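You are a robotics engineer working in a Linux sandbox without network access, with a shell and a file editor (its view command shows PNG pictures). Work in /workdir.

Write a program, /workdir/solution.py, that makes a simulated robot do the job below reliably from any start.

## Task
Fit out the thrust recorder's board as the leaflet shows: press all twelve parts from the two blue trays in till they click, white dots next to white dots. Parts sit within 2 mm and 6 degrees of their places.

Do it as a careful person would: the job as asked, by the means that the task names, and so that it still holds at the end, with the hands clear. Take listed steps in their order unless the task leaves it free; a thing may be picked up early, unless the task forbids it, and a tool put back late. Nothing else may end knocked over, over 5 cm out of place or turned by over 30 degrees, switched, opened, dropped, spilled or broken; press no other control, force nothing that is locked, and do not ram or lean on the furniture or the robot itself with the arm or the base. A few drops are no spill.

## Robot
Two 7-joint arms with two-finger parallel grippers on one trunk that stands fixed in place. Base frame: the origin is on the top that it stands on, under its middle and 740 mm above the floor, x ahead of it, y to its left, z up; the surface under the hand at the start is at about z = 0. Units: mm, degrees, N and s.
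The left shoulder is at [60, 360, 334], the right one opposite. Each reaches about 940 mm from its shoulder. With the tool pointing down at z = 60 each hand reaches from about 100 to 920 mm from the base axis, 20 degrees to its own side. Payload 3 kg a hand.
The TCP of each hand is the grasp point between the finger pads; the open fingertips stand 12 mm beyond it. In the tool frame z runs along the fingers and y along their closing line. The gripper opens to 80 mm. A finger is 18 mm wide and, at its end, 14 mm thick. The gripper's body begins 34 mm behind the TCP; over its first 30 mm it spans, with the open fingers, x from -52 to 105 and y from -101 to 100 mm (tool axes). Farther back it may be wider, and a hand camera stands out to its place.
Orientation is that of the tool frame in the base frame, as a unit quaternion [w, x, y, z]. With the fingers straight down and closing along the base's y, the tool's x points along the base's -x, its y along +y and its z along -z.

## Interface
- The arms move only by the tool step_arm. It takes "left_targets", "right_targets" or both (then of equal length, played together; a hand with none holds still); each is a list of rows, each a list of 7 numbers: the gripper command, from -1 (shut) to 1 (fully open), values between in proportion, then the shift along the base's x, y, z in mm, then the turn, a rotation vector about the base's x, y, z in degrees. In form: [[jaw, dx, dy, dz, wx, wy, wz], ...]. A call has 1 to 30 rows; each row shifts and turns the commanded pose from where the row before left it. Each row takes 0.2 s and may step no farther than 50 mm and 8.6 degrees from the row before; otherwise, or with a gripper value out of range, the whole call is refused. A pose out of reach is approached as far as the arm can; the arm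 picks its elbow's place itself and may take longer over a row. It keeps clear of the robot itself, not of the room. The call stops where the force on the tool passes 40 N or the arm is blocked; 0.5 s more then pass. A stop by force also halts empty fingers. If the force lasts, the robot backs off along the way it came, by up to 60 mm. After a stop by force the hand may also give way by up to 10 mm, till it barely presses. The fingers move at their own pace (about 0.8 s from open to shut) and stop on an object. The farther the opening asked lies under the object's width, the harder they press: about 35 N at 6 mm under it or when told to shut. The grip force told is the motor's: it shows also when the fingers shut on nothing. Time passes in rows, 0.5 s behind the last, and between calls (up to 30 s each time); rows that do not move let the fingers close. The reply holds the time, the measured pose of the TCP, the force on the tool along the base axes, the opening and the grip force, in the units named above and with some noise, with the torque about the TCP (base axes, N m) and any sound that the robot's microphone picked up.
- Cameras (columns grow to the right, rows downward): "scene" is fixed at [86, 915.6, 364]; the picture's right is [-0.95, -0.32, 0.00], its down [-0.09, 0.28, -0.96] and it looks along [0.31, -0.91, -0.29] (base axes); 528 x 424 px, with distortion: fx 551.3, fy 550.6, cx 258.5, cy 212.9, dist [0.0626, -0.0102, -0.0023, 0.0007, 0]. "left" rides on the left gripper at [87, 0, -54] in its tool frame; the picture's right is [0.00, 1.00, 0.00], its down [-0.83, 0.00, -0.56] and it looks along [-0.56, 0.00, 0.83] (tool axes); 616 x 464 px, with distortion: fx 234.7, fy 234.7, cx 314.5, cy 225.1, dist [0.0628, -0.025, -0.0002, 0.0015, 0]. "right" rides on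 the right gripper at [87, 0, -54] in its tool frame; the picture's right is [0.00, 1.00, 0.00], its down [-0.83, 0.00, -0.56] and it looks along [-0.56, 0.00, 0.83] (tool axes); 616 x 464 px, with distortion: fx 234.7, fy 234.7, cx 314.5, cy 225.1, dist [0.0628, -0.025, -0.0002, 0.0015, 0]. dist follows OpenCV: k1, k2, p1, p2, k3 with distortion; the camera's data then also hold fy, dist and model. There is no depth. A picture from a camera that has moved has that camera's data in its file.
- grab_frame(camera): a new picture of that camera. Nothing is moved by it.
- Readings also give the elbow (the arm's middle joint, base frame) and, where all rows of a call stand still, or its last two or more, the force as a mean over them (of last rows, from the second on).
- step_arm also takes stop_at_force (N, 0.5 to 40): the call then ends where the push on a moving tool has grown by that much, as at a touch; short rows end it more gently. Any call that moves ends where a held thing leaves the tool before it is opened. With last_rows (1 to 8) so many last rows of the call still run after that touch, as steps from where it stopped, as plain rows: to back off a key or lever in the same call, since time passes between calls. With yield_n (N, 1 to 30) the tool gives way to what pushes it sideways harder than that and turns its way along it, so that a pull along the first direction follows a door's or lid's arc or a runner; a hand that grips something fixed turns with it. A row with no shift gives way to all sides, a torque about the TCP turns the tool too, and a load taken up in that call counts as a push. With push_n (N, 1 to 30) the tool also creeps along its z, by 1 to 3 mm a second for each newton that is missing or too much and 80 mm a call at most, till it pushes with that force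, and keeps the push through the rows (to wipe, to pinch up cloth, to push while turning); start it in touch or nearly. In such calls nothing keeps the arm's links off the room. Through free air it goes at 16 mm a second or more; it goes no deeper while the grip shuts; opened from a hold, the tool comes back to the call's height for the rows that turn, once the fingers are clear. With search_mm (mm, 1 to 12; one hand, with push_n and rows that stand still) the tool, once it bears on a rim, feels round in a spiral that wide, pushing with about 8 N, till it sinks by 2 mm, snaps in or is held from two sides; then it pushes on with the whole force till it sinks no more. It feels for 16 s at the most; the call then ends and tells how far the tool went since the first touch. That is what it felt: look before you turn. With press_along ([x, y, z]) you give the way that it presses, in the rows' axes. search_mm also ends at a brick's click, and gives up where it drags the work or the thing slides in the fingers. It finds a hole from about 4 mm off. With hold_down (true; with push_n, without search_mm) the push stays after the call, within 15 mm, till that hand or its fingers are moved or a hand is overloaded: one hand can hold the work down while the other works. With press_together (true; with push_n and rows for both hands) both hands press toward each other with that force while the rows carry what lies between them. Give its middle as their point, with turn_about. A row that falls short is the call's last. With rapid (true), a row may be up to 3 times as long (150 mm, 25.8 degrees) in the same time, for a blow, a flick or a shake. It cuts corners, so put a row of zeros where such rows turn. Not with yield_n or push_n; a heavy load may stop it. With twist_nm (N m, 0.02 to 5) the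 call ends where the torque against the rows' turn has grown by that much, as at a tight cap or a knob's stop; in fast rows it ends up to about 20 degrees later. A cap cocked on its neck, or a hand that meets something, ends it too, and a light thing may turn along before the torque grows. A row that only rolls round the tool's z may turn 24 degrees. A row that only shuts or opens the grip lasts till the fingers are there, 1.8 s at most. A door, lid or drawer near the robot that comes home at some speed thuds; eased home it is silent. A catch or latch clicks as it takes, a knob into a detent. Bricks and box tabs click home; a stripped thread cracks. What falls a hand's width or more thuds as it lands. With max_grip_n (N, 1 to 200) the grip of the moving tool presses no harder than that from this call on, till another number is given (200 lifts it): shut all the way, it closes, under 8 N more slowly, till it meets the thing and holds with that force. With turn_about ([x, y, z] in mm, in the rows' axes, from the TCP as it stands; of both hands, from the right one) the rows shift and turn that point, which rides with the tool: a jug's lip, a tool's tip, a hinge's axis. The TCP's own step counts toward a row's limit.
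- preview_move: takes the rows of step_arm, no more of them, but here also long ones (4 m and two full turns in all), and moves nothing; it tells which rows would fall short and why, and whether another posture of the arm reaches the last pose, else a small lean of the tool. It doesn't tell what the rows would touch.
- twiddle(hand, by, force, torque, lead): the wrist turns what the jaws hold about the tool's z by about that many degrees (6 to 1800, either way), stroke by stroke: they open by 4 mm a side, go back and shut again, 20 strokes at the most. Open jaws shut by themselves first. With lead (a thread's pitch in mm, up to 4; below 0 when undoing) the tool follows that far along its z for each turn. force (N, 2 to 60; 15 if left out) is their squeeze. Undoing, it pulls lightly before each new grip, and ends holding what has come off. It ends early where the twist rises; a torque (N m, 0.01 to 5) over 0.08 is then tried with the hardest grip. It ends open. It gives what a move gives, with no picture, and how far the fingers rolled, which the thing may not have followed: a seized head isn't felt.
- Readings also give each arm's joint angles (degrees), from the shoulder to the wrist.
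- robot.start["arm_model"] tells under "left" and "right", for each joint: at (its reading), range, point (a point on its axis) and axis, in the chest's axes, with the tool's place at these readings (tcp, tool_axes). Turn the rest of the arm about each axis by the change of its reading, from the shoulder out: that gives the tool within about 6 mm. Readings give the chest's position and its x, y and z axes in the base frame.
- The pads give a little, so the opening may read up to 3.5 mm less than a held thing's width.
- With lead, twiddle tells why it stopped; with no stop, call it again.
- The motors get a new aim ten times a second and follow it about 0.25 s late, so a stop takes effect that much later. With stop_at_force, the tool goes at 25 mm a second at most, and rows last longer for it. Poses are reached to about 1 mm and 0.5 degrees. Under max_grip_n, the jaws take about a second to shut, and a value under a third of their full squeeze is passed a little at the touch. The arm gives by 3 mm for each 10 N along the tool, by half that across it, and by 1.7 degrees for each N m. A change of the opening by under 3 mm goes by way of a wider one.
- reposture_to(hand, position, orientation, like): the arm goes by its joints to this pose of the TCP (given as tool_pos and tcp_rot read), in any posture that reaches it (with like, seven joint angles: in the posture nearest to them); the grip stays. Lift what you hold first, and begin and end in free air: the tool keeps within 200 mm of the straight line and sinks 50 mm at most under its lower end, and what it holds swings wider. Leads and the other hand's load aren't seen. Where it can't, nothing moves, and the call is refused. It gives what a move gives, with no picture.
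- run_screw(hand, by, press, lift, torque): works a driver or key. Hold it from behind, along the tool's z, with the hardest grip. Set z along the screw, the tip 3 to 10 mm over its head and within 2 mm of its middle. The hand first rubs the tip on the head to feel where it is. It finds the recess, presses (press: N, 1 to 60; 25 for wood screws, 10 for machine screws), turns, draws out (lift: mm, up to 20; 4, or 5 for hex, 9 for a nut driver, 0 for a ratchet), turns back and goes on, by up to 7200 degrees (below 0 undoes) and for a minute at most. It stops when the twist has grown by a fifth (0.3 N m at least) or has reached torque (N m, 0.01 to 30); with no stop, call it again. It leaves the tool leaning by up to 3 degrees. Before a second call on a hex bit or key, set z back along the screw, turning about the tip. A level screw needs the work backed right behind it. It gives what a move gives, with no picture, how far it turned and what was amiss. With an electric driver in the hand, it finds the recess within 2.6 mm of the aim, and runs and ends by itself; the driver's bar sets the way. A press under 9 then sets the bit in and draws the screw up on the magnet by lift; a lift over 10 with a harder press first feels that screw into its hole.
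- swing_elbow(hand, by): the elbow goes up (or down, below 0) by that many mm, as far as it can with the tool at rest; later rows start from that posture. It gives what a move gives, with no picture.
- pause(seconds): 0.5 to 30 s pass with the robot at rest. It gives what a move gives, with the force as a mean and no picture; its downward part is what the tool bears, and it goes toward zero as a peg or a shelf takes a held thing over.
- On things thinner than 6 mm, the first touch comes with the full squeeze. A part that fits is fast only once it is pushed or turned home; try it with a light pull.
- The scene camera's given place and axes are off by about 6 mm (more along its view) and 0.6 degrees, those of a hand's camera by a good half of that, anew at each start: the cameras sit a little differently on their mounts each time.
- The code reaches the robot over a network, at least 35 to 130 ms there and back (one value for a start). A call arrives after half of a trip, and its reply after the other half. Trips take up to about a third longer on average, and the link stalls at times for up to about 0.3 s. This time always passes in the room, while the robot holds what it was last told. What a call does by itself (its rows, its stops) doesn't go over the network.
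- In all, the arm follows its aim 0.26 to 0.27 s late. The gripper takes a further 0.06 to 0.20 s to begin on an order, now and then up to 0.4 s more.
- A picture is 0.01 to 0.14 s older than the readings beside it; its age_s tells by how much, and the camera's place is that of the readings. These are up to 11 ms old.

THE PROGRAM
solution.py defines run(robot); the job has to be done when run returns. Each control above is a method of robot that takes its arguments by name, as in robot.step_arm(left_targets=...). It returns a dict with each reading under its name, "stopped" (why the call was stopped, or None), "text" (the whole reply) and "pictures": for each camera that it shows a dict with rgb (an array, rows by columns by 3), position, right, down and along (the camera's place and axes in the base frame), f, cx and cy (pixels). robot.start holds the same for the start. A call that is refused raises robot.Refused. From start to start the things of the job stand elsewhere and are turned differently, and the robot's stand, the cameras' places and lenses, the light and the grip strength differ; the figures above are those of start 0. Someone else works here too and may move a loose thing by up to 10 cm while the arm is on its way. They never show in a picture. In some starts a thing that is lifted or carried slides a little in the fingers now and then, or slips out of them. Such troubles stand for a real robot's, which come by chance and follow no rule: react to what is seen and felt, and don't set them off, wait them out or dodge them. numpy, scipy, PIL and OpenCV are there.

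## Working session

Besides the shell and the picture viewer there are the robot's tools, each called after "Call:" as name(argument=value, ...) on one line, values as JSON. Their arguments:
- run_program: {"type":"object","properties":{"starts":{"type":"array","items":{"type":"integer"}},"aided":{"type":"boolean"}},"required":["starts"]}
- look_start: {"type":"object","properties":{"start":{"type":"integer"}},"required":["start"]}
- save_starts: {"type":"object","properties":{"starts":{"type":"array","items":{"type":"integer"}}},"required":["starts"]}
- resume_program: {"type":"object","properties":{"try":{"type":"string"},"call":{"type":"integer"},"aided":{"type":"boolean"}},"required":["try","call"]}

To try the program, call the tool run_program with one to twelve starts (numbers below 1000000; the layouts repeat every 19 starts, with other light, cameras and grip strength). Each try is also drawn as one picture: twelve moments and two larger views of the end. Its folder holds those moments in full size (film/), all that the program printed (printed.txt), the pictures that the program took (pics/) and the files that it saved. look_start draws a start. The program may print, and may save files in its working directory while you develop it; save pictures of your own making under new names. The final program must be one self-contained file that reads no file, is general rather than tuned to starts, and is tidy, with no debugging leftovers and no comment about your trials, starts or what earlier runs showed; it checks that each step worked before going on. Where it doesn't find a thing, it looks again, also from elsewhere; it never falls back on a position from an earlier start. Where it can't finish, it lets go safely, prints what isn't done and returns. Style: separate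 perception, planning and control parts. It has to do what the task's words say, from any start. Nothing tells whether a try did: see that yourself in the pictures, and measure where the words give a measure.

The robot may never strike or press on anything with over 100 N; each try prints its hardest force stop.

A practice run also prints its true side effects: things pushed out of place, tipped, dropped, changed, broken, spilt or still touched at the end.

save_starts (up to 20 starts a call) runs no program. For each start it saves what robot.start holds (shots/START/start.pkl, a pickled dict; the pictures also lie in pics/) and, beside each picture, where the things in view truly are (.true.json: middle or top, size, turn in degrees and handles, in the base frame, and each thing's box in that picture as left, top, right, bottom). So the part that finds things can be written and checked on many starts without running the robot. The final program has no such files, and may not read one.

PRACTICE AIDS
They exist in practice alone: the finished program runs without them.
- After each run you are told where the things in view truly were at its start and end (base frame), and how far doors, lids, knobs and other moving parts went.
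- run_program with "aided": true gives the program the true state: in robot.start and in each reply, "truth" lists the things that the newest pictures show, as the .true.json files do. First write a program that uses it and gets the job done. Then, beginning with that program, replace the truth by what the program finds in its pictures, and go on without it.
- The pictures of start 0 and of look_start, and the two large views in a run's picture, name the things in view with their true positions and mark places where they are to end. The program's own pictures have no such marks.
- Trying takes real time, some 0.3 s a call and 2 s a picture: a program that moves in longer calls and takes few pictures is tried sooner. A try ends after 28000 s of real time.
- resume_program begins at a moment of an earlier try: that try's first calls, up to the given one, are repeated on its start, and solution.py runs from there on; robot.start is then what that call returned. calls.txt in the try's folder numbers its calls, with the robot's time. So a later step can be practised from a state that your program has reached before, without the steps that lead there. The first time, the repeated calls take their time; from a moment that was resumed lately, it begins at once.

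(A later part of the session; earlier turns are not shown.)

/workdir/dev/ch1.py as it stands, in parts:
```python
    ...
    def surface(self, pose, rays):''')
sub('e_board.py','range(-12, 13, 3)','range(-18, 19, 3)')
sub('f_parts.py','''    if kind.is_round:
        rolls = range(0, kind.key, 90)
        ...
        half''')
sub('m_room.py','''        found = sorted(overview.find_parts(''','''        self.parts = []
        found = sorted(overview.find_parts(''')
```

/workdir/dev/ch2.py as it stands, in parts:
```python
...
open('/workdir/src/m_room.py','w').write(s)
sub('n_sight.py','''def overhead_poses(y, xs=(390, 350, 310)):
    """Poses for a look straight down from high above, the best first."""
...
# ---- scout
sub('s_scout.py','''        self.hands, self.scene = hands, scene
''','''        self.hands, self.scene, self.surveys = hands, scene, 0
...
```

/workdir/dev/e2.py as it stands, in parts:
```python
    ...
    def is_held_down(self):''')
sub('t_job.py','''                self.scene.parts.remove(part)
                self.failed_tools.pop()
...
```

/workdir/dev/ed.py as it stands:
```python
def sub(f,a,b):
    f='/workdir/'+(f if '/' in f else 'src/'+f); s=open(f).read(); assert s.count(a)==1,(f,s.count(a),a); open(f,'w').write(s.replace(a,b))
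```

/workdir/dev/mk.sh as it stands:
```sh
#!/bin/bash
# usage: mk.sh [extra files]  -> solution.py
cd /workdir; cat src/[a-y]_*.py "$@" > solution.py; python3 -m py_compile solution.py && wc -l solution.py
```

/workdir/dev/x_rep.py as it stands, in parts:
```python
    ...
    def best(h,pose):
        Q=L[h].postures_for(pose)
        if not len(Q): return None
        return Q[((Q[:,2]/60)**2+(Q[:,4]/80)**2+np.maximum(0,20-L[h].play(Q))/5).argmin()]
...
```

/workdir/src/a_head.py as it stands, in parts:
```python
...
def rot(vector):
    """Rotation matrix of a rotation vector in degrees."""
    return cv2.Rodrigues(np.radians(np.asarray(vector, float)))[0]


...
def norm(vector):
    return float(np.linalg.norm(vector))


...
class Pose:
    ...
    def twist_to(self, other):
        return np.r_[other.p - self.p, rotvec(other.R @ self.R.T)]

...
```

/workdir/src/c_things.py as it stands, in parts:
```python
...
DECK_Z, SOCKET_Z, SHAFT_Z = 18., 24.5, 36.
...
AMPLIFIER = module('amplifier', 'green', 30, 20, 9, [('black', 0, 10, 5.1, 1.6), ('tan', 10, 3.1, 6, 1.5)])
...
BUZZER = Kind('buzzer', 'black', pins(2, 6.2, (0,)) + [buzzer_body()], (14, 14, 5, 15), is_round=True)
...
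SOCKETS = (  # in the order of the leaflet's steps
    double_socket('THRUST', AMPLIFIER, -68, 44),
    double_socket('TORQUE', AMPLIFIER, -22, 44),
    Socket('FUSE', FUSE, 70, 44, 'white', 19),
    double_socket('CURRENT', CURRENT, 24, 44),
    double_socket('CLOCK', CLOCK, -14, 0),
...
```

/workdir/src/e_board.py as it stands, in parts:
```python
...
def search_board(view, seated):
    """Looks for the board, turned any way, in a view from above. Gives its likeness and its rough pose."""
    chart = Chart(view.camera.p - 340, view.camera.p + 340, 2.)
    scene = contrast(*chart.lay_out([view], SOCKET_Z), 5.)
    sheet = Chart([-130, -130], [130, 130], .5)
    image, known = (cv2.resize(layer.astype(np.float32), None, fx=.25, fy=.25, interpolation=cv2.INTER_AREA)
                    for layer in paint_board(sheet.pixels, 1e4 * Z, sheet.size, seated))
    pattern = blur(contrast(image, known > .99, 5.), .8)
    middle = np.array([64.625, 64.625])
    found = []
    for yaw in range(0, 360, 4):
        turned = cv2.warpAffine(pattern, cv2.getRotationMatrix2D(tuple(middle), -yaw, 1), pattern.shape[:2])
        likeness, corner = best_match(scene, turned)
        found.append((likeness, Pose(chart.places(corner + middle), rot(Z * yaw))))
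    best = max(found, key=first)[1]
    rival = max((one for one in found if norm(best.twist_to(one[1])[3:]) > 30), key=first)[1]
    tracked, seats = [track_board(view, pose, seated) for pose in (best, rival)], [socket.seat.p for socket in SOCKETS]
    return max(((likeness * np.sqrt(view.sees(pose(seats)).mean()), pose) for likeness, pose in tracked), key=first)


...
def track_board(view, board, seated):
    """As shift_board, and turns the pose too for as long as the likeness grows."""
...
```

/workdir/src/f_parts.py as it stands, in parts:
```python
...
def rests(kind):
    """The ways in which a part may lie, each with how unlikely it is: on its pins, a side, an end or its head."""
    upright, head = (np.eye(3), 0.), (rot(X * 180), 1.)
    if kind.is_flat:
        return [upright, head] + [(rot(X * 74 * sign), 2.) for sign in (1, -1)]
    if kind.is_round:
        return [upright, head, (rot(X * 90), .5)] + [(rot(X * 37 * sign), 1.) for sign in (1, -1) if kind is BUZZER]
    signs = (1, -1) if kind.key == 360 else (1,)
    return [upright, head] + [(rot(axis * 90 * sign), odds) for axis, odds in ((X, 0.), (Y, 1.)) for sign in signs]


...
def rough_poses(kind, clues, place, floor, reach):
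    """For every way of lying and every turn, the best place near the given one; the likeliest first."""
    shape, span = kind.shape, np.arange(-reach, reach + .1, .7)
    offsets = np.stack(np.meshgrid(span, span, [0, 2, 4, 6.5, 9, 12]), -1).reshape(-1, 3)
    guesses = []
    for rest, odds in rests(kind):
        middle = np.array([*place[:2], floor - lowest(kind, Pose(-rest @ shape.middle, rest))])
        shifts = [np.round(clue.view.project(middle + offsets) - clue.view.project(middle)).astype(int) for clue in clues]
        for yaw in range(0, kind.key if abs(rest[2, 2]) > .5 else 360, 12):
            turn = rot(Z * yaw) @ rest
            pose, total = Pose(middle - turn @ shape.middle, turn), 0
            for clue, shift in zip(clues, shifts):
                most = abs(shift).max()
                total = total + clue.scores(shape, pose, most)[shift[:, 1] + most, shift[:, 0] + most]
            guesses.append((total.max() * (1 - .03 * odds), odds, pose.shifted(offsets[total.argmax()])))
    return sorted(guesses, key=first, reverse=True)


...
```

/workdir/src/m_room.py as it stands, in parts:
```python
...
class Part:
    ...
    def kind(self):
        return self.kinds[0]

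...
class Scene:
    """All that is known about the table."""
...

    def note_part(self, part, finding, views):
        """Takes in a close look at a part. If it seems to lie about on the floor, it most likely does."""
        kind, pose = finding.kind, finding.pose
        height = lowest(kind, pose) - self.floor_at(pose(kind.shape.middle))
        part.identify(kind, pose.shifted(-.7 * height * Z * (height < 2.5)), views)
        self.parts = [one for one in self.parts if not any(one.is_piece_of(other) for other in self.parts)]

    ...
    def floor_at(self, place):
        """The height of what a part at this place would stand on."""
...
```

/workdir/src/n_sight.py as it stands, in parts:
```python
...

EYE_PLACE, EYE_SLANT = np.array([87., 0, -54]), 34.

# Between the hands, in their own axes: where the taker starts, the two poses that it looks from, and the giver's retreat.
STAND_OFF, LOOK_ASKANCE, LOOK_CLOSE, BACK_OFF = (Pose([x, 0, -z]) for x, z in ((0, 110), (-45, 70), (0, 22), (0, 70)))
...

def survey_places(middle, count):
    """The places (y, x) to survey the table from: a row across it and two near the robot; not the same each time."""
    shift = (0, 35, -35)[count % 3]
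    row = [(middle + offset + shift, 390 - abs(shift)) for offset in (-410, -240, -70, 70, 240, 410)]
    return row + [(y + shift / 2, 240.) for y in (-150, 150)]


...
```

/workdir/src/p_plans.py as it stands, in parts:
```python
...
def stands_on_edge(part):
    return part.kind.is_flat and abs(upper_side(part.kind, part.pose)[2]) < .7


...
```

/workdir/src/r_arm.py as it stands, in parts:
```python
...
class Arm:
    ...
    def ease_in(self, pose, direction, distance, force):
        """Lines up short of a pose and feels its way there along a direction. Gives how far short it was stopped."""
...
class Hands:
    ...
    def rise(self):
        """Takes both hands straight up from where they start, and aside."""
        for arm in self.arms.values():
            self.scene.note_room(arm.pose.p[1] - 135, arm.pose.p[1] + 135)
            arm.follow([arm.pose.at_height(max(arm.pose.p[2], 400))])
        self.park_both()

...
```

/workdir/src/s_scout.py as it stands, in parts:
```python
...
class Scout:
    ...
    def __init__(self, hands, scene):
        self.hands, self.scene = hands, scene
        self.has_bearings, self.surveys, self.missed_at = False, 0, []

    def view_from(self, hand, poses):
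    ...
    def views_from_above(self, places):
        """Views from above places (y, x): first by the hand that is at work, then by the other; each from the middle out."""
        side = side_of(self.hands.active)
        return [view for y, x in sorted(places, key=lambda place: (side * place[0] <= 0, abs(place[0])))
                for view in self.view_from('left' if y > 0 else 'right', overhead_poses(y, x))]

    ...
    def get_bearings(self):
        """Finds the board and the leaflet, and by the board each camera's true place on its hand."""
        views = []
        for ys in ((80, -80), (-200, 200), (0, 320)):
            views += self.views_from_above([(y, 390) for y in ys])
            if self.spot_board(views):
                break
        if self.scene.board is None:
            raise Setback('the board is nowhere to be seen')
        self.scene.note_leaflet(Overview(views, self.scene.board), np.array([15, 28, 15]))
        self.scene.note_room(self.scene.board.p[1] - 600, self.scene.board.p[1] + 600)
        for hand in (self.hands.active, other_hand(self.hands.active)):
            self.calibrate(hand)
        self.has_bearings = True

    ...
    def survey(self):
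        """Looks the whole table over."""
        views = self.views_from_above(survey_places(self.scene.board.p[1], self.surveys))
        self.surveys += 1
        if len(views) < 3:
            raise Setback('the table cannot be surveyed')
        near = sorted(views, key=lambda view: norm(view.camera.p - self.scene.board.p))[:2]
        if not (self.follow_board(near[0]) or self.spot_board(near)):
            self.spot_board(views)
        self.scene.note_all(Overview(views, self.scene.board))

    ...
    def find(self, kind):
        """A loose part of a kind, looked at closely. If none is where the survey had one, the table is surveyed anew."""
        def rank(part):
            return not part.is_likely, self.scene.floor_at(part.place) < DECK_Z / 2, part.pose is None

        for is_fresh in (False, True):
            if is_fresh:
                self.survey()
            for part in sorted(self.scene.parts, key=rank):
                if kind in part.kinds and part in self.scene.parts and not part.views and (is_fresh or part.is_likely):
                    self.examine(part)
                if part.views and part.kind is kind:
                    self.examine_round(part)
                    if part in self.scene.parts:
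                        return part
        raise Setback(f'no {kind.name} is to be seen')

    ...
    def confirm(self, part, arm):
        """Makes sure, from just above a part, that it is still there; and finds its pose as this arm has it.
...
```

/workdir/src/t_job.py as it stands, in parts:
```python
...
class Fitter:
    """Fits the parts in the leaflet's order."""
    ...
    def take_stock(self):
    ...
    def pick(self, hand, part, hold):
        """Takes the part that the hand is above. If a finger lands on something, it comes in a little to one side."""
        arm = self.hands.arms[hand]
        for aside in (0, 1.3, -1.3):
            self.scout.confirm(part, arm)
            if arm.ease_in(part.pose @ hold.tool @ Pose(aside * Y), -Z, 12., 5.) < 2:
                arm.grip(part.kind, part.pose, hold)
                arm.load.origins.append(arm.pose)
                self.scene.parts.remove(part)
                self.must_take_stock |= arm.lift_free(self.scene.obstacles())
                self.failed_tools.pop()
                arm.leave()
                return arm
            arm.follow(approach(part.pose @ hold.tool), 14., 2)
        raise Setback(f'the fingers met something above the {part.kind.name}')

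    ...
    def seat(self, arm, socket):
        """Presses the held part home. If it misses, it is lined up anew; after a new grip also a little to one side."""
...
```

```bash
cd /workdir; cat src/p_plans.py; grep -h "recognise [23]v \(ampl\|curr\|clock\|disp\|proc\)" runs/*/log.txt | grep -o "tilt [0-9]*" | sort | uniq -c | sort -k3 -n | awk '{printf "%s:%s ", $3,$1}'
```

```text
# ======================================================================================================================
# Planning: what to do with a part. Each function gives its choices, the best first; the arm's reach is asked later.
# ======================================================================================================================

def approach(tool):
    """The poses by which a hand leaves a part that it has gripped: straight up, then back along its fingers."""
    lifted = tool.shifted(16 * Z)
    return [lifted, lifted.shifted(26 * unit(Z - tool.R[:, 2]))]


def way_down(tool):
    """The poses by which a hand comes down to a part: from where it may come to any way, to where it grips."""
    return approach(tool)[::-1] + [tool]


def room_for(tool, opening, obstacles, floor=0.):
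    """How much room the open hand has at a pose and on its way there; below zero if it would touch something."""
    body = hand_boxes(opening)
    if body.at(tool).bottom() < floor + .3:
        return -1.
    room = body.at(tool).gap(obstacles)
    return room if room < 0 else min([room] + [body.at(pose).gap(obstacles) for pose in approach(tool)])


def tightness(room):
    return np.inf if room < .4 else max(0., 3 - room) * .7


def pick_choices(scene, part, options):
    """Those of the holds that a hand can take on a part where it lies: (cost, hand, hold)."""
    obstacles, floor = scene.obstacles(part), lowest(part.kind, part.pose)
    choices, counts = [], collections.Counter()
    for hold in options:
        tool, turn = part.pose @ hold.tool, tuple(hold.tool.R.round(2).flat)
        strains = {hand: strain(hand, tool) for hand in SHOULDERS}
        if counts[turn] < 6 and min(strains.values()) < np.inf and tool.R[2, 2] < -.5:
            cost = hold.cost + tightness(room_for(tool, hold.opening, obstacles, floor))
            if cost < np.inf and hand_boxes(round(hold.least_width)).at(tool).gap(obstacles) < 0:
                continue  # something stands between a finger and the part
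            counts[turn] += cost < np.inf
            choices += [(cost + strains[hand], hand, hold) for hand in SHOULDERS if cost + strains[hand] < np.inf]
    return sorted(choices, key=first)


def one_of_each_turn(choices):
    """The best choice for each hand and each way of turning it."""
    best = {}
    for choice in sorted(choices, key=first):
        best.setdefault((choice[1], *choice[2].tool.R.round(2).flat), choice)
    return [choice[1:] for choice in best.values()]


def seat_choices(scene, socket, hand, grip, opening, coming_from=None):
    """The poses of the part, in the board's frame, at which a hand with that grip can seat it: (cost, pose)."""
    obstacles = scene.obstacles(socket)
    choices = []
    for spin in socket.kind.spins():
        seat = socket.seat @ Pose(R=spin)
        tool = scene.board @ seat @ grip.inv()
        cost = strain(hand, tool)
        if cost < np.inf:
            swing = abs(wrist_turn(hand, tool) - wrist_turn(hand, coming_from or tool))
            choices.append((cost + swing / 150 + tightness(room_for(tool, opening, obstacles) + .5), seat))
    return sorted((choice for choice in choices if choice[0] < np.inf), key=first)


def direct_plans(scene, part, socket, liked):
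    """Ways for one hand to take an upright part and seat it: (hand, hold, the tool's pose at the socket)."""
    plans = []
    for cost, hand, hold in pick_choices(scene, part, holds(part.kind, Z, (0, 12, -12), 3))[:60]:
        for more, seat in seat_choices(scene, socket, hand, hold.tool.inv(), hold.letting_go)[:1]:
            plans.append((cost + more + .7 * (hand != liked), hand, hold, scene.board @ seat @ hold.tool))
    return one_of_each_turn(plans)[:12]


def handover_plans(scene, part, socket):
    """Ways to turn a part pins-down between the hands: (first hand, its hold, the other's hold, where they meet, seats)."""
    pairs = dict(handover_holds(part.kind, upper_side(part.kind, part.pose)))
    obstacles, plans = scene.obstacles(part), []
    for cost, hand, giver in pick_choices(scene, part, list(pairs)):
        taker, other = pairs[giver], other_hand(hand)
        seats = seat_choices(scene, socket, other, taker.tool.inv(), taker.letting_go)[:1]
        if not seats and not (part.kind.is_flat or part.kind.is_round or part.kind is RELAY):
            continue
        meetings = (meeting for meeting in meeting_poses(hand, giver, taker) if all(
            abs(wrist_turn(name, meeting @ hold.tool)) < WRIST_RANGE
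            and (hand_boxes(hold.opening) + HAND_BOXES.at(Pose([-20, 0, -80]))).at(meeting @ hold.tool).gap(obstacles) > 8
            for name, hold in ((hand, giver), (other, taker))))
        ends = [scene.board @ seat @ taker.tool for _, seat in seats]
        for rank, meeting in enumerate(itertools.islice(meetings, 0, 24, 3)):
            plans.append((cost + (seats[0][0] if seats else 4) + rank, hand, giver, taker, meeting, ends))
    return [plan[1:] for plan in sorted(plans, key=first)[:40]]


def move_plans(scene, part):
    """Any way at all to take a part, so as to put it down where there is more room: (hand, hold)."""
    options = holds(part.kind, upper_side(part.kind, part.pose), (0, 12, -12, 22, -22, 33, -33, 45, -45, 56, -56), 13)
    return one_of_each_turn(pick_choices(scene, part, options))[:30]


@functools.lru_cache(maxsize=None)
def table_spots():
    """Places on the table, each with how awkward it is for the two arms."""
    spots = [np.array([x, y, 0.]) for x, y in itertools.product(range(170, 530, 20), range(-460, 470, 20))]
    return [(sum(easiest_strain(hand, spot) for hand in SHOULDERS), spot) for spot in spots]


def free_spots(obstacles, radius, near):
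    """Places, some way apart, where a part of that radius leaves room for fingers and hand; the handiest first."""
    choices = [(cost + norm((spot - near)[:2]) / 300 + more, spot, beside, above) for cost, spot in table_spots()
               for more, beside, above in ((0, 24, 115), (2.5, 17, 90), (5, 9, 60))]
    taken = []
    for _, spot, beside, above in sorted(choices, key=first):
        if all(norm(spot - other) > 30 for other in taken):
            if (Boxes.column(spot, radius + beside, 0, 50) + Boxes.column(spot, above, 55, 130)).gap(obstacles, 1.) > 0:
                taken.append(spot)
                yield spot


def resting_tools(scene, hand, tool, kind, grip, hold):
    """Poses of the tool at which a held part lies level at a roomy place, with the side up that the hand came from."""
    rest = least_turn(hold.side, Z) if hold.side[2] > -.7 else rot(X * 180)
    obstacles = scene.obstacles()
    for spot in itertools.islice(free_spots(obstacles, kind.radius, tool.p), 25):
        choices = []
        for turn in range(0, 360, 45):
            lying = Pose(R=rot(Z * (heading(scene.board.R[:, 0]) + turn)) @ rest)
            lying = lying.shifted(spot - lying(kind.shape.middle) * FLAT[:3] + Z * (scene.floor_at(spot) - lowest(kind, lying)))
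            goal = lying @ grip.inv()
            if room_for(goal, hold.letting_go + 6, obstacles, -5) > 3:
                choices.append((strain(hand, goal) + abs(wrist_turn(hand, goal)) / 100 + abs(wrap(turn)) / 200, goal))
        yield from (goal for cost, goal in sorted(choices, key=first)[:2] if cost < np.inf)


def rocking_ways(tool, obstacles):
    """Ways that turn the hand to and fro about its axes, farther and farther, as long as its body keeps clear."""
    for angle, axis in itertools.product(range(5, 17), tool.R.T):
        turned = [tool.nudged(np.r_[0, 0, 0, sign * angle * axis]) for sign in (1, 1, -1, -1)]
        yield [pose for pose in turned
               if HAND_BOXES.at(pose).gap(obstacles) > 2 and HAND_BOXES.at(pose).bottom() > TRAY_RIM_Z] + [tool]


def stands_on_edge(part):
    return part.kind.is_flat and abs(upper_side(part.kind, part.pose)[2]) < .7


def stands_on_end(part):
    return part.kind is FUSE and abs(part.pose.R[2, 0]) > .7


def drag_shifts(part, obstacles):
    """Short shifts that would tip a part off its edge or end, or else bring it to more room, away from the shoulders."""
    away = min(((part.place - shoulder) * FLAT[:3] for shoulder in SHOULDERS.values()), key=norm)
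    shifts = []
    for turn in range(0, 360, 15):
        shift = rot(Z * turn) @ X * 28
        rooms = [part.boxes().at(Pose(share * shift)).gap(obstacles, 20.) for share in (0, .3, .6, 1)]
        onto_pins = -part.pose.R[:, 2] @ shift * stands_on_edge(part)
        tipping = 4 * abs(onto_pins) + onto_pins + 4 * abs(part.pose.R[:, 1] @ shift) * stands_on_end(part)
        if min(rooms[1:]) > min(rooms[0], 1.) - .5:
            shifts.append((rooms[-1] + unit(away) @ shift * (norm(away) < 270) + tipping, shift))
    return [shift for _, shift in sorted(shifts, key=first, reverse=True)]


def touches():
    """Ways to set the shut fingertips, or one open one, on something: (cost, opening, the tool's pose on the origin)."""
    for yaw, tilt, roll, finger in itertools.product(range(0, 360, 15), (0, 25, -25, -45, -56), (0, 12, -12, 25, -25),
                                                     (0, 1, -1)):
        turn, half = hand_turn(yaw, tilt, roll), FINGER_THICKNESS / (1 + abs(finger))
        tips = rectangle(FINGER_REACH * Z + finger * (FULL_OPENING / 2 + half) * Y, FINGER_WIDTH / 2 * X, half * Y) @ turn.T
        if finger * turn[2, 1] < .01:
            yield (abs(tilt) / 15 + abs(roll) / 8 + abs(finger), FULL_OPENING * abs(finger),
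                   Pose(-tips[tips[:, 2] < tips[:, 2].min() + 1].mean(0), turn))


def drag_plans(scene, part):
    """Ways to draw a part along under the fingertips: (hand, opening, the tool's pose on the part, the shift)."""
    obstacles = scene.obstacles(part)
    with_floors = obstacles + Boxes.between(TRAY.low[0], TRAY.high[0]).at(*scene.trays)
    middle = np.r_[part.pose(part.kind.body.mean(0))[:2], part.pose(part.kind.shape.corners)[:, 2].max()]
    plans, shifts = [], drag_shifts(part, obstacles)[:3]
    for (cost, opening, touch), (rank, shift), ahead in itertools.product(touches(), enumerate(shifts), (0, 3, 6)):
        tool = touch.shifted(middle + ahead * unit(shift))
        plans += [(cost + rank / 2 + ahead / 4 + strain(hand, tool), hand, opening, tool, shift) for hand in SHOULDERS]
    open_plans = ((hand, opening, tool, shift) for cost, hand, opening, tool, shift in sorted(plans, key=first)
                  if cost < np.inf and all(room_for(pose, opening, with_floors) > .5 for pose in (tool, tool.shifted(shift))))
    return itertools.islice(open_plans, 120)


def pushing_tools(scene, socket, hand, top):
    """Poses at which the shut fingertips rest on the middle of a socket's place, at that height above the table."""
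    obstacles, choices = scene.obstacles(socket), []
    for turn in range(0, 360, 90):
        tool = scene.board @ Pose([*socket.seat.p[:2], top + FINGER_REACH], hand_turn(turn))
        choices.append((strain(hand, tool) + tightness(room_for(tool, 0, obstacles)) + turn % 180 / 30, tool))
    return [tool for cost, tool in sorted(choices, key=first) if cost < np.inf]
0:596 1:6 5:1 20:1 66:3 90:4 180:10 
```

```bash
cd /workdir/dev; export OMP_NUM_THREADS=1; cat z_focus.py; python3 - <<'EOF'
from ed import sub
sub('e_board.py','''    best = max(found, key=first)[1]
    rival = max((one for one in found if norm(best.twist_to(one[1])[3:]) > 30), key=first)[1]
    tracked, seats = [track_board(view, pose, seated) for pose in (best, rival)], [socket.seat.p for socket in SOCKETS]
''','''    guesses = []
    for _, pose in sorted(found, key=first, reverse=True):
        if len(guesses) < 4 and all(norm(pose.twist_to(other)) > 30 for other in guesses):
            guesses.append(pose)
    tracked, seats = [track_board(view, pose, seated) for pose in guesses], [socket.seat.p for socket in SOCKETS]
''')
sub('f_parts.py','rot(X * 74 * sign)','rot(X * 85 * sign)')
sub('s_scout.py','''        self.has_bearings, self.surveys, self.missed_at = False, 0, []
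''','''        self.has_bearings, self.missed_at = False, []
        self.search_shifts, self.survey_shifts = (itertools.cycle(VIEW_SHIFTS) for _ in range(2))
''')
sub('s_scout.py','''        views = []
        for ys in ((80, -80), (-200, 200), (0, 320)):
            views += self.views_from_above([(y, 390) for y in ys])
''','''        self.scene.board, views = None, []
        for places in search_places(next(self.search_shifts)):
            views += self.views_from_above(places)
''')
sub('s_scout.py','''        views = self.views_from_above(survey_places(self.scene.board.p[1], self.surveys))
        self.surveys += 1
''','''        views = self.views_from_above(survey_places(self.scene.board.p[1], next(self.survey_shifts)))
''')
sub('n_sight.py','''def survey_places(middle, count):
    """The places (y, x) to survey the table from: a row across it and two near the robot; not the same each time."""
    shift = (0, 35, -35)[count % 3]
''','''def search_places(shift):
    """Pairs of places (y, x) to look for the board from, beginning in the middle of the table."""
    return [[(y + shift, 390 - abs(shift)) for y in pair] for pair in ((80, -80), (-200, 200), (320, -320))]


def survey_places(middle, shift):
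    """The places (y, x) to survey the table from: a row across it and two near the robot."""
''')
sub('n_sight.py','''EYE_PLACE, EYE_SLANT = np.array([87., 0, -54]), 34.
''','''EYE_PLACE, EYE_SLANT = np.array([87., 0, -54]), 34.
VIEW_SHIFTS = (0, 35, -35, 70, -70)  # so that each new look at the table is from elsewhere
''')
sub('s_scout.py','''        """A loose part of a kind, looked at closely. If none is where the survey had one, the table is surveyed anew."""
        def rank(part):
            return not part.is_likely, self.scene.floor_at(part.place) < DECK_Z / 2, part.pose is None

        for is_fresh in (False, True):
            if is_fresh:
                self.survey()
''','''        """A loose part of a kind, looked at closely. If none is where the survey had one, the table is surveyed anew."""
        def rank(part):
            is_on_board = self.scene.floor_at(part.place) > DECK_Z / 2
            return len(part.kinds) > 2, not part.is_likely, not is_on_board, part.pose is None

        for is_fresh in (False, True):
            if is_fresh:
                self.survey()
                self.scene.allow_for_tumbled(kind)
''')
sub('m_room.py','''    def note_part(self, part, finding, views):''','''    def allow_for_tumbled(self, kind):
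        """A flat part on its edge shows mostly black from above, so what was taken for the buzzer may be one."""
        for part in self.parts:
            if kind.is_flat and BUZZER in part.kinds:
                part.kinds += (kind,)

    def note_part(self, part, finding, views):''')
EOF
grep -n "surveys\|survey_places" ../src/*.py *.py | head; ls *.py
```

```text
# ---- focus experiment ----
BOARDS={0:(356,4,-94),1:(338,-80,-3),2:(354,6,-91),3:(338,-72,-84),4:(365,40,-90),5:(378,-159,-69),6:(258,40,-92),7:(351,-65,-86),8:(362,-73,-94),9:(324,48,-93),10:(392,-9,-87),11:(313,88,-92),12:(379,-60,-87),13:(326,-45,-89),14:(365,90,-90),15:(362,103,-6),16:(306,101,-87),17:(292,-79,-159),18:(394,240,-106)}
FOCUS={4:'CLOCK',10:'FUSE MOTOR',6:'FUSE',9:'FUSE MENU',3:'BUZZER- FUSE',2:'CURRENT/ FUSE',13:'MOTOR POWER',12:'CPU/ MENU',14:'BUZZER+ CLOCK/'}
CAP=620; Fitter.MOST_STEPS=6
def focus():
    if 'PLAN' not in G:
        b=[t for t in SPY.start['truth'] if 'carrier' in t['name']][0]; n=min(BOARDS,key=lambda k:norm(np.r_[b['centre'][:2],b['yaw']]-BOARDS[k]))
        G['PLAN']={w.strip('+-/'):w[-1] for w in FOCUS[n].split()}; log('layout',n,PLAN)
    return PLAN
Fitter.waiting=lambda s:[k for l in focus() for k in SOCKETS if k.label==l and k not in s.scene.seated]
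_seat_choices=seat_choices
def seat_choices(scene,socket,*a):
    err={'+':12,'-':-12}.get(focus().get(socket.label),0)*(socket not in scene.tried)
    return [(c,p@Pose(R=rot(Z*err))) for c,p in _seat_choices(scene,socket,*a)]
_advance=Fitter.advance
def advance(s,socket):
    if focus()[socket.label]!='/': return _advance(s,socket)
    PLAN[socket.label]=''; part=s.scout.find(socket.kind)
    H=[h for h in holds(part.kind,Z,(33,-33),0) if abs(h.tool.R[0,1])>.9]
    for hand,hold in one_of_each_turn(pick_choices(s.scene,part,H)):
        tool=part.pose@hold.tool
        if s.can_reach(hand,tool) and s.get_above(hand,tool,hold.opening):
            arm=s.pick(hand,part,hold); hold.side=max((rot(X*a)@Z for a in(74,-74)),key=lambda v:-v@hold.tool.R[:,2]); log('ON EDGE'); s.put_down(arm); return
Fitter.advance=advance
_hp=handover_plans
def handover_plans(scene,part,socket): return [] if stands_on_end(part) else _hp(scene,part,socket)
../src/n_sight.py:30:def survey_places(middle, shift):
../src/s_scout.py:93:        views = self.views_from_above(survey_places(self.scene.board.p[1], next(self.survey_shifts)))
ch2.py:60:def survey_places(middle, count):
ch2.py:138:''','''        self.hands, self.scene, self.surveys = hands, scene, 0
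ch2.py:153:''','''        views = self.views_from_above(survey_places(self.scene.board.p[1], self.surveys))
ch2.py:154:        self.surveys += 1
e2.py:138:sub('s_scout.py','''        self.has_bearings, self.surveys = False, 0
e2.py:139:''','''        self.has_bearings, self.surveys, self.missed_at = False, 0, []
t_m.py:14:pickle.dump(S,open('dump/surveys.pkl','wb')); print(len(S))
ag_2.py
ag_make.py
ba0.py
ba1.py
base.py
bench.py
bfit.py
bz1.py
bz_2.py
bz_3.py
bz_4.py
bz_data.py
bz_lib.py
cal0.py
cam.py
ch1.py
ch2.py
ch3.py
col.py
col2.py
crops.py
e1.py
e2.py
e3.py
e4.py
ed.py
fg_1.py
fg_2.py
fg_3.py
fg_lib.py
fg_make.py
fg_stat.py
held.py
ho_1.py
ho_2.py
ho_3.py
ho_4.py
ho_5.py
ho_lib.py
ho_make.py
ho_v.py
kin.py
lib.py
mfit.py
mfit2.py
mfit3.py
mk_bs.py
mock.py
old.py
pics.py
replay.py
rv.py
show.py
st_1.py
t_124.py
t_9.py
t_9b.py
t_9c.py
t_9d.py
t_9e.py
t_a.py
t_b.py
t_b2.py
t_b3.py
t_b4.py
t_b5.py
t_b6.py
t_b7.py
t_b8.py
t_bs.py
t_c.py
t_c2.py
t_cal.py
t_calls.py
t_dump.py
t_e.py
t_f.py
t_fit.py
t_g.py
t_grip.py
t_h.py
t_h2.py
t_ho.py
t_ho2.py
t_i.py
t_j.py
t_k.py
t_l.py
t_m.py
t_n.py
t_o.py
t_one.py
t_p.py
t_pl2.py
t_plan.py
t_q.py
t_r.py
t_rec.py
t_ref.py
t_ref2.py
t_ref3.py
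t_ref4.py
t_s.py
t_s2.py
t_stop.py
t_sur.py
t_sv.py
t_sv2.py
t_u.py
t_v.py
t_w.py
t_wb.py
t_x.py
t_z.py
tab.py
x_1.py
x_2.py
x_common.py
x_data.py
x_rep.py
z_askew.py
z_focus.py
z_log.py
z_probe4.py
z_probe9.py
```

```bash
cd /workdir/dev; export OMP_NUM_THREADS=1; python3 - <<'EOF'
from ed import sub
sub('n_sight.py','''VIEW_SHIFTS = (0, 35, -35, 70, -70)  # so that each new look at the table is from elsewhere
''','''VIEW_SHIFTS = ((0, 0), (35, -35), (-35, 0), (70, 15), (-70, -35))  # y, x: each new look at the table is from elsewhere
''')
sub('n_sight.py','''    return [[(y + shift, 390 - abs(shift)) for y in pair] for pair in ((80, -80), (-200, 200), (320, -320))]
''','''    return [np.add([(y, 390) for y in pair], shift) for pair in ((80, -80), (-200, 200), (320, -320))]
''')
sub('n_sight.py','''    row = [(middle + offset + shift, 390 - abs(shift)) for offset in (-410, -240, -70, 70, 240, 410)]
    return row + [(y + shift / 2, 240.) for y in (-150, 150)]
''','''    row = np.add([(middle + offset, 390) for offset in (-410, -240, -70, 70, 240, 410)], shift)
    return [*row, *((y + shift[0] / 2, 240.) for y in (-150, 150))]
''')
EOF
cat > z_short.py <<'EOF'


# ---- short experiment ----
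CAP=700
def _tw(s): return [k for k in SOCKETS[:SHORT] if k not in s.scene.seated]
Fitter.waiting=_tw
EOF
cat > z_bear.py <<'EOF'


def work(s):
    s.hands.rise(); s.take_stock()
    for _ in range(4): s.scout.survey()
Fitter.work=work
CAP=300
EOF
python3 mk_bs.py; (python3 t_bs.py 0 2 > o0.txt & python3 t_bs.py 1 2 > o1.txt; wait); cat o0.txt o1.txt | grep "F " ; cat o0.txt o1.txt | wc -l; head -3 o0.txt; sed -n 1,60p mock.py | cut -c1-160
```

```text
39 78
start139: F 0.50 (sh 1.00 true sh 1.00 l 0.10) | F 0.50 (sh 1.00 true sh 1.00 l 0.10) |  1.8s
39
start2: T 0.38 (sh 1.00 true sh 1.00 l 0.37) | T 0.42 (sh 1.00 true sh 1.00 l 0.43) |  2.1s
start4: T 0.39 (sh 1.00 true sh 1.00 l 0.42) | T 0.40 (sh 1.00 true sh 1.00 l 0.39) |  2.0s
start8: T 0.38 (sh 1.00 true sh 1.00 l 0.37) | T 0.35 (sh 1.00 true sh 1.00 l 0.36) |  2.0s
"""the whole job on a kinematic mock with true perception"""
import lib,time,traceback
from bench import *
np.set_printoptions(precision=0,suppress=True,linewidth=200)
V=os.environ.get('V')
class Mock:
    class Refused(Exception): pass
    def __init__(s,n):
        s.start=load(f'/workdir/shots/{n}/start.pkl'); st=s.start; chest=Pose(st['chest position'],np.transpose(st['chest axes']))
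        s.L={h:Linkage(st['arm_model'][h],chest) for h in SHOULDERS}; s.q={h:np.array(st[f'{h}_joint angles']) for h in s.L}; s.w={h:80 for h in s.L}; s.held={h
        s.t=0; s.count=collections.Counter(); s.world,_=scene_of(n); s.least=99; s.awk=0; s.worst=''
    def reply(s):
        r={'stopped':None,'text':'','t':s.t}
        for h in s.L:
            p=s.L[h].tools(s.q[h])[0]; r.update({f'{h}_tool_pos':p.p,f'{h}_tcp_rot':np.roll(Rotation.from_matrix(p.R).as_quat(),1),f'{h}_joint angles':s.q[h],f'
        return r
    def run(s,k):
        key=[x for x in k if x.endswith('targets')][0]; h=key[:-8]; L=s.L[h]; q=s.q[h]; pose=L.tools(q)[0]; ok=True; Q=[]
        for row in k[key]:
            goal=pose.nudged(np.array(row[1:]))
            for p in straight(pose,[goal],15,4):
                n,there=L.solve(q,p,3)
                if there[0] and L.play(n)[0]>0: q=n[0]
                else: ok=False
                Q.append(q)
            pose=goal
        return h,np.array(Q),ok,k[key]
    def watch(s,h,Q):
        b=s.L[h].balls(Q); y=s.world.leaflet.p[1]; room=b[...,1].min()-65-(y-750)
        s.least=min(s.least,room); s.awk=max(s.awk,s.L[h].awkwardness(Q[-1:])[0])
    def step_arm(s,**k):
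        h,Q,ok,rows=s.run(k); s.q[h]=Q[-1]; s.t+=.2*len(rows)+.5; s.w[h]=max((rows[-1][0]+1)*40,s.held[h]); s.count['step']+=1; s.watch(h,Q); return s.reply()
    def preview_move(s,**k):
        s.count['pv']+=1; ok=s.run(k)[2]; s.count['pvno']+=not ok; return {'text':'every row' if ok else 'short'}
    def reposture_to(s,hand,position,orientation,like):
        s.watch(hand,np.linspace(s.q[hand],like,20)); s.t+=.8+abs(like-s.q[hand]).max()/42; s.q[hand]=np.array(like); s.count['swing']+=1; return s.reply()
class Seen:
    def __init__(s,a): s.hand=a.name; s.camera=a.pose@a.eye
    def unmasked(s): return s
def say(*a): OUT.append(' '.join(map(str,a))); V and print(OUT[-1],flush=True)
def true_part(place,kinds): return min((p for p in M.world.parts if p.kind in kinds),key=lambda p:norm(p.place-place))
Arm.look=lambda a:(M.count.update(['look']),Seen(a))[1]
Scout.plain=lambda s,v:v; Scout.follow_board=lambda s,v:True; Scout.confirm=lambda *a:None; Scout.check_grip=lambda s,a,*x:Seen(a); Scout.sees_seated=lambda *a:
def spot(s,v): s.scene.board=M.world.board; return len(v)>0
Scout.spot_board=spot
def leaf(s,o,m):
    s.leaflet=M.world.leaflet; s.standing=Boxes.round(LEAFLET,m).at(s.leaflet@LEAFLET_LEAN)+Boxes.between([LEAFLET_DEPTH+15,-2000,0],[600,2000,2000]).at(s.leafl
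def all_(s,o):
    w=M.world; s.standing,s.small,s.trays=w.standing,w.small,w.trays; s.note_room(*w.free_span); s.parts=[Part((p.kind,),p.place) for p in w.parts]
    if len(o)<8: say('survey',len(o))
Scene.note_leaflet=leaf; Scene.note_all=all_; lib.Overview=lambda v,b:v
def cal(v,e,b):
    if len(v)<6: say('calib',len(v))
    return e,M.world.board,1
lib.calibrate=cal
def rec(kinds,views,place,*a): p=true_part(place,kinds); return Finding(p.kind,p.pose,4,.3)
lib.buzzer_spin=lambda *a:0; lib.recognise=rec; lib.fit_offered=lambda k,g,v,p:(p,Pose(),999)
_fh=Scout.feel_table_height; Scout.feel_table_height=lambda s,a:0*_fh(s,a)
_grip=Arm.grip
def grip(a,kind,pose,hold):
```

```bash
cd /workdir/dev; export OMP_NUM_THREADS=1; python3 - <<'EOF'
from ed import sub
sub('t_job.py','''        self.scout.confirm(part, arm)
        arm.ease_in((part.pose @ touch)''','''        if not stands_on_edge(part):  # else the fingers hide it
            self.scout.confirm(part, arm)
        arm.ease_in((part.pose @ touch)''')
EOF
cat > z_bear.py <<'EOF'


_work=Fitter.work
def work(s):
    global CAP
    if SPY.start['t']>1:
        CAP=SPY.start['t']+560; Fitter.waiting=lambda s:[k for k in SOCKETS[:1] if k not in s.scene.seated]; Fitter.inspect=lambda s:None
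        old=Scene.note_all
        def note_all(q,o):
            old(q,o); q.parts=[p for p in q.parts if not (AMPLIFIER in p.kinds and norm(p.place[:2]-(283,-72))>60)]
        Scene.note_all=note_all
        return _work(s)
    CAP=400
    s.hands.rise(); s.take_stock()
    for _ in range(4): s.scout.survey()
Fitter.work=work
EOF
cd ..; dev/mk.sh dev/z_log.py dev/z_bear.py; cd dev; timeout 300 env ONLY=THRUST python3 mock.py 18 5 2>&1 | tail -5
```

```text
2963 solution.py
18 t164 cpu3 step73 swing34 pv50 pvno0 no0 look29 wall31 awk4.2 | calib 5 | all twelve parts are in
5 t149 cpu2 step71 swing29 pv48 pvno0 no0 look28 wall99 awk3.4 | all twelve parts are in
```

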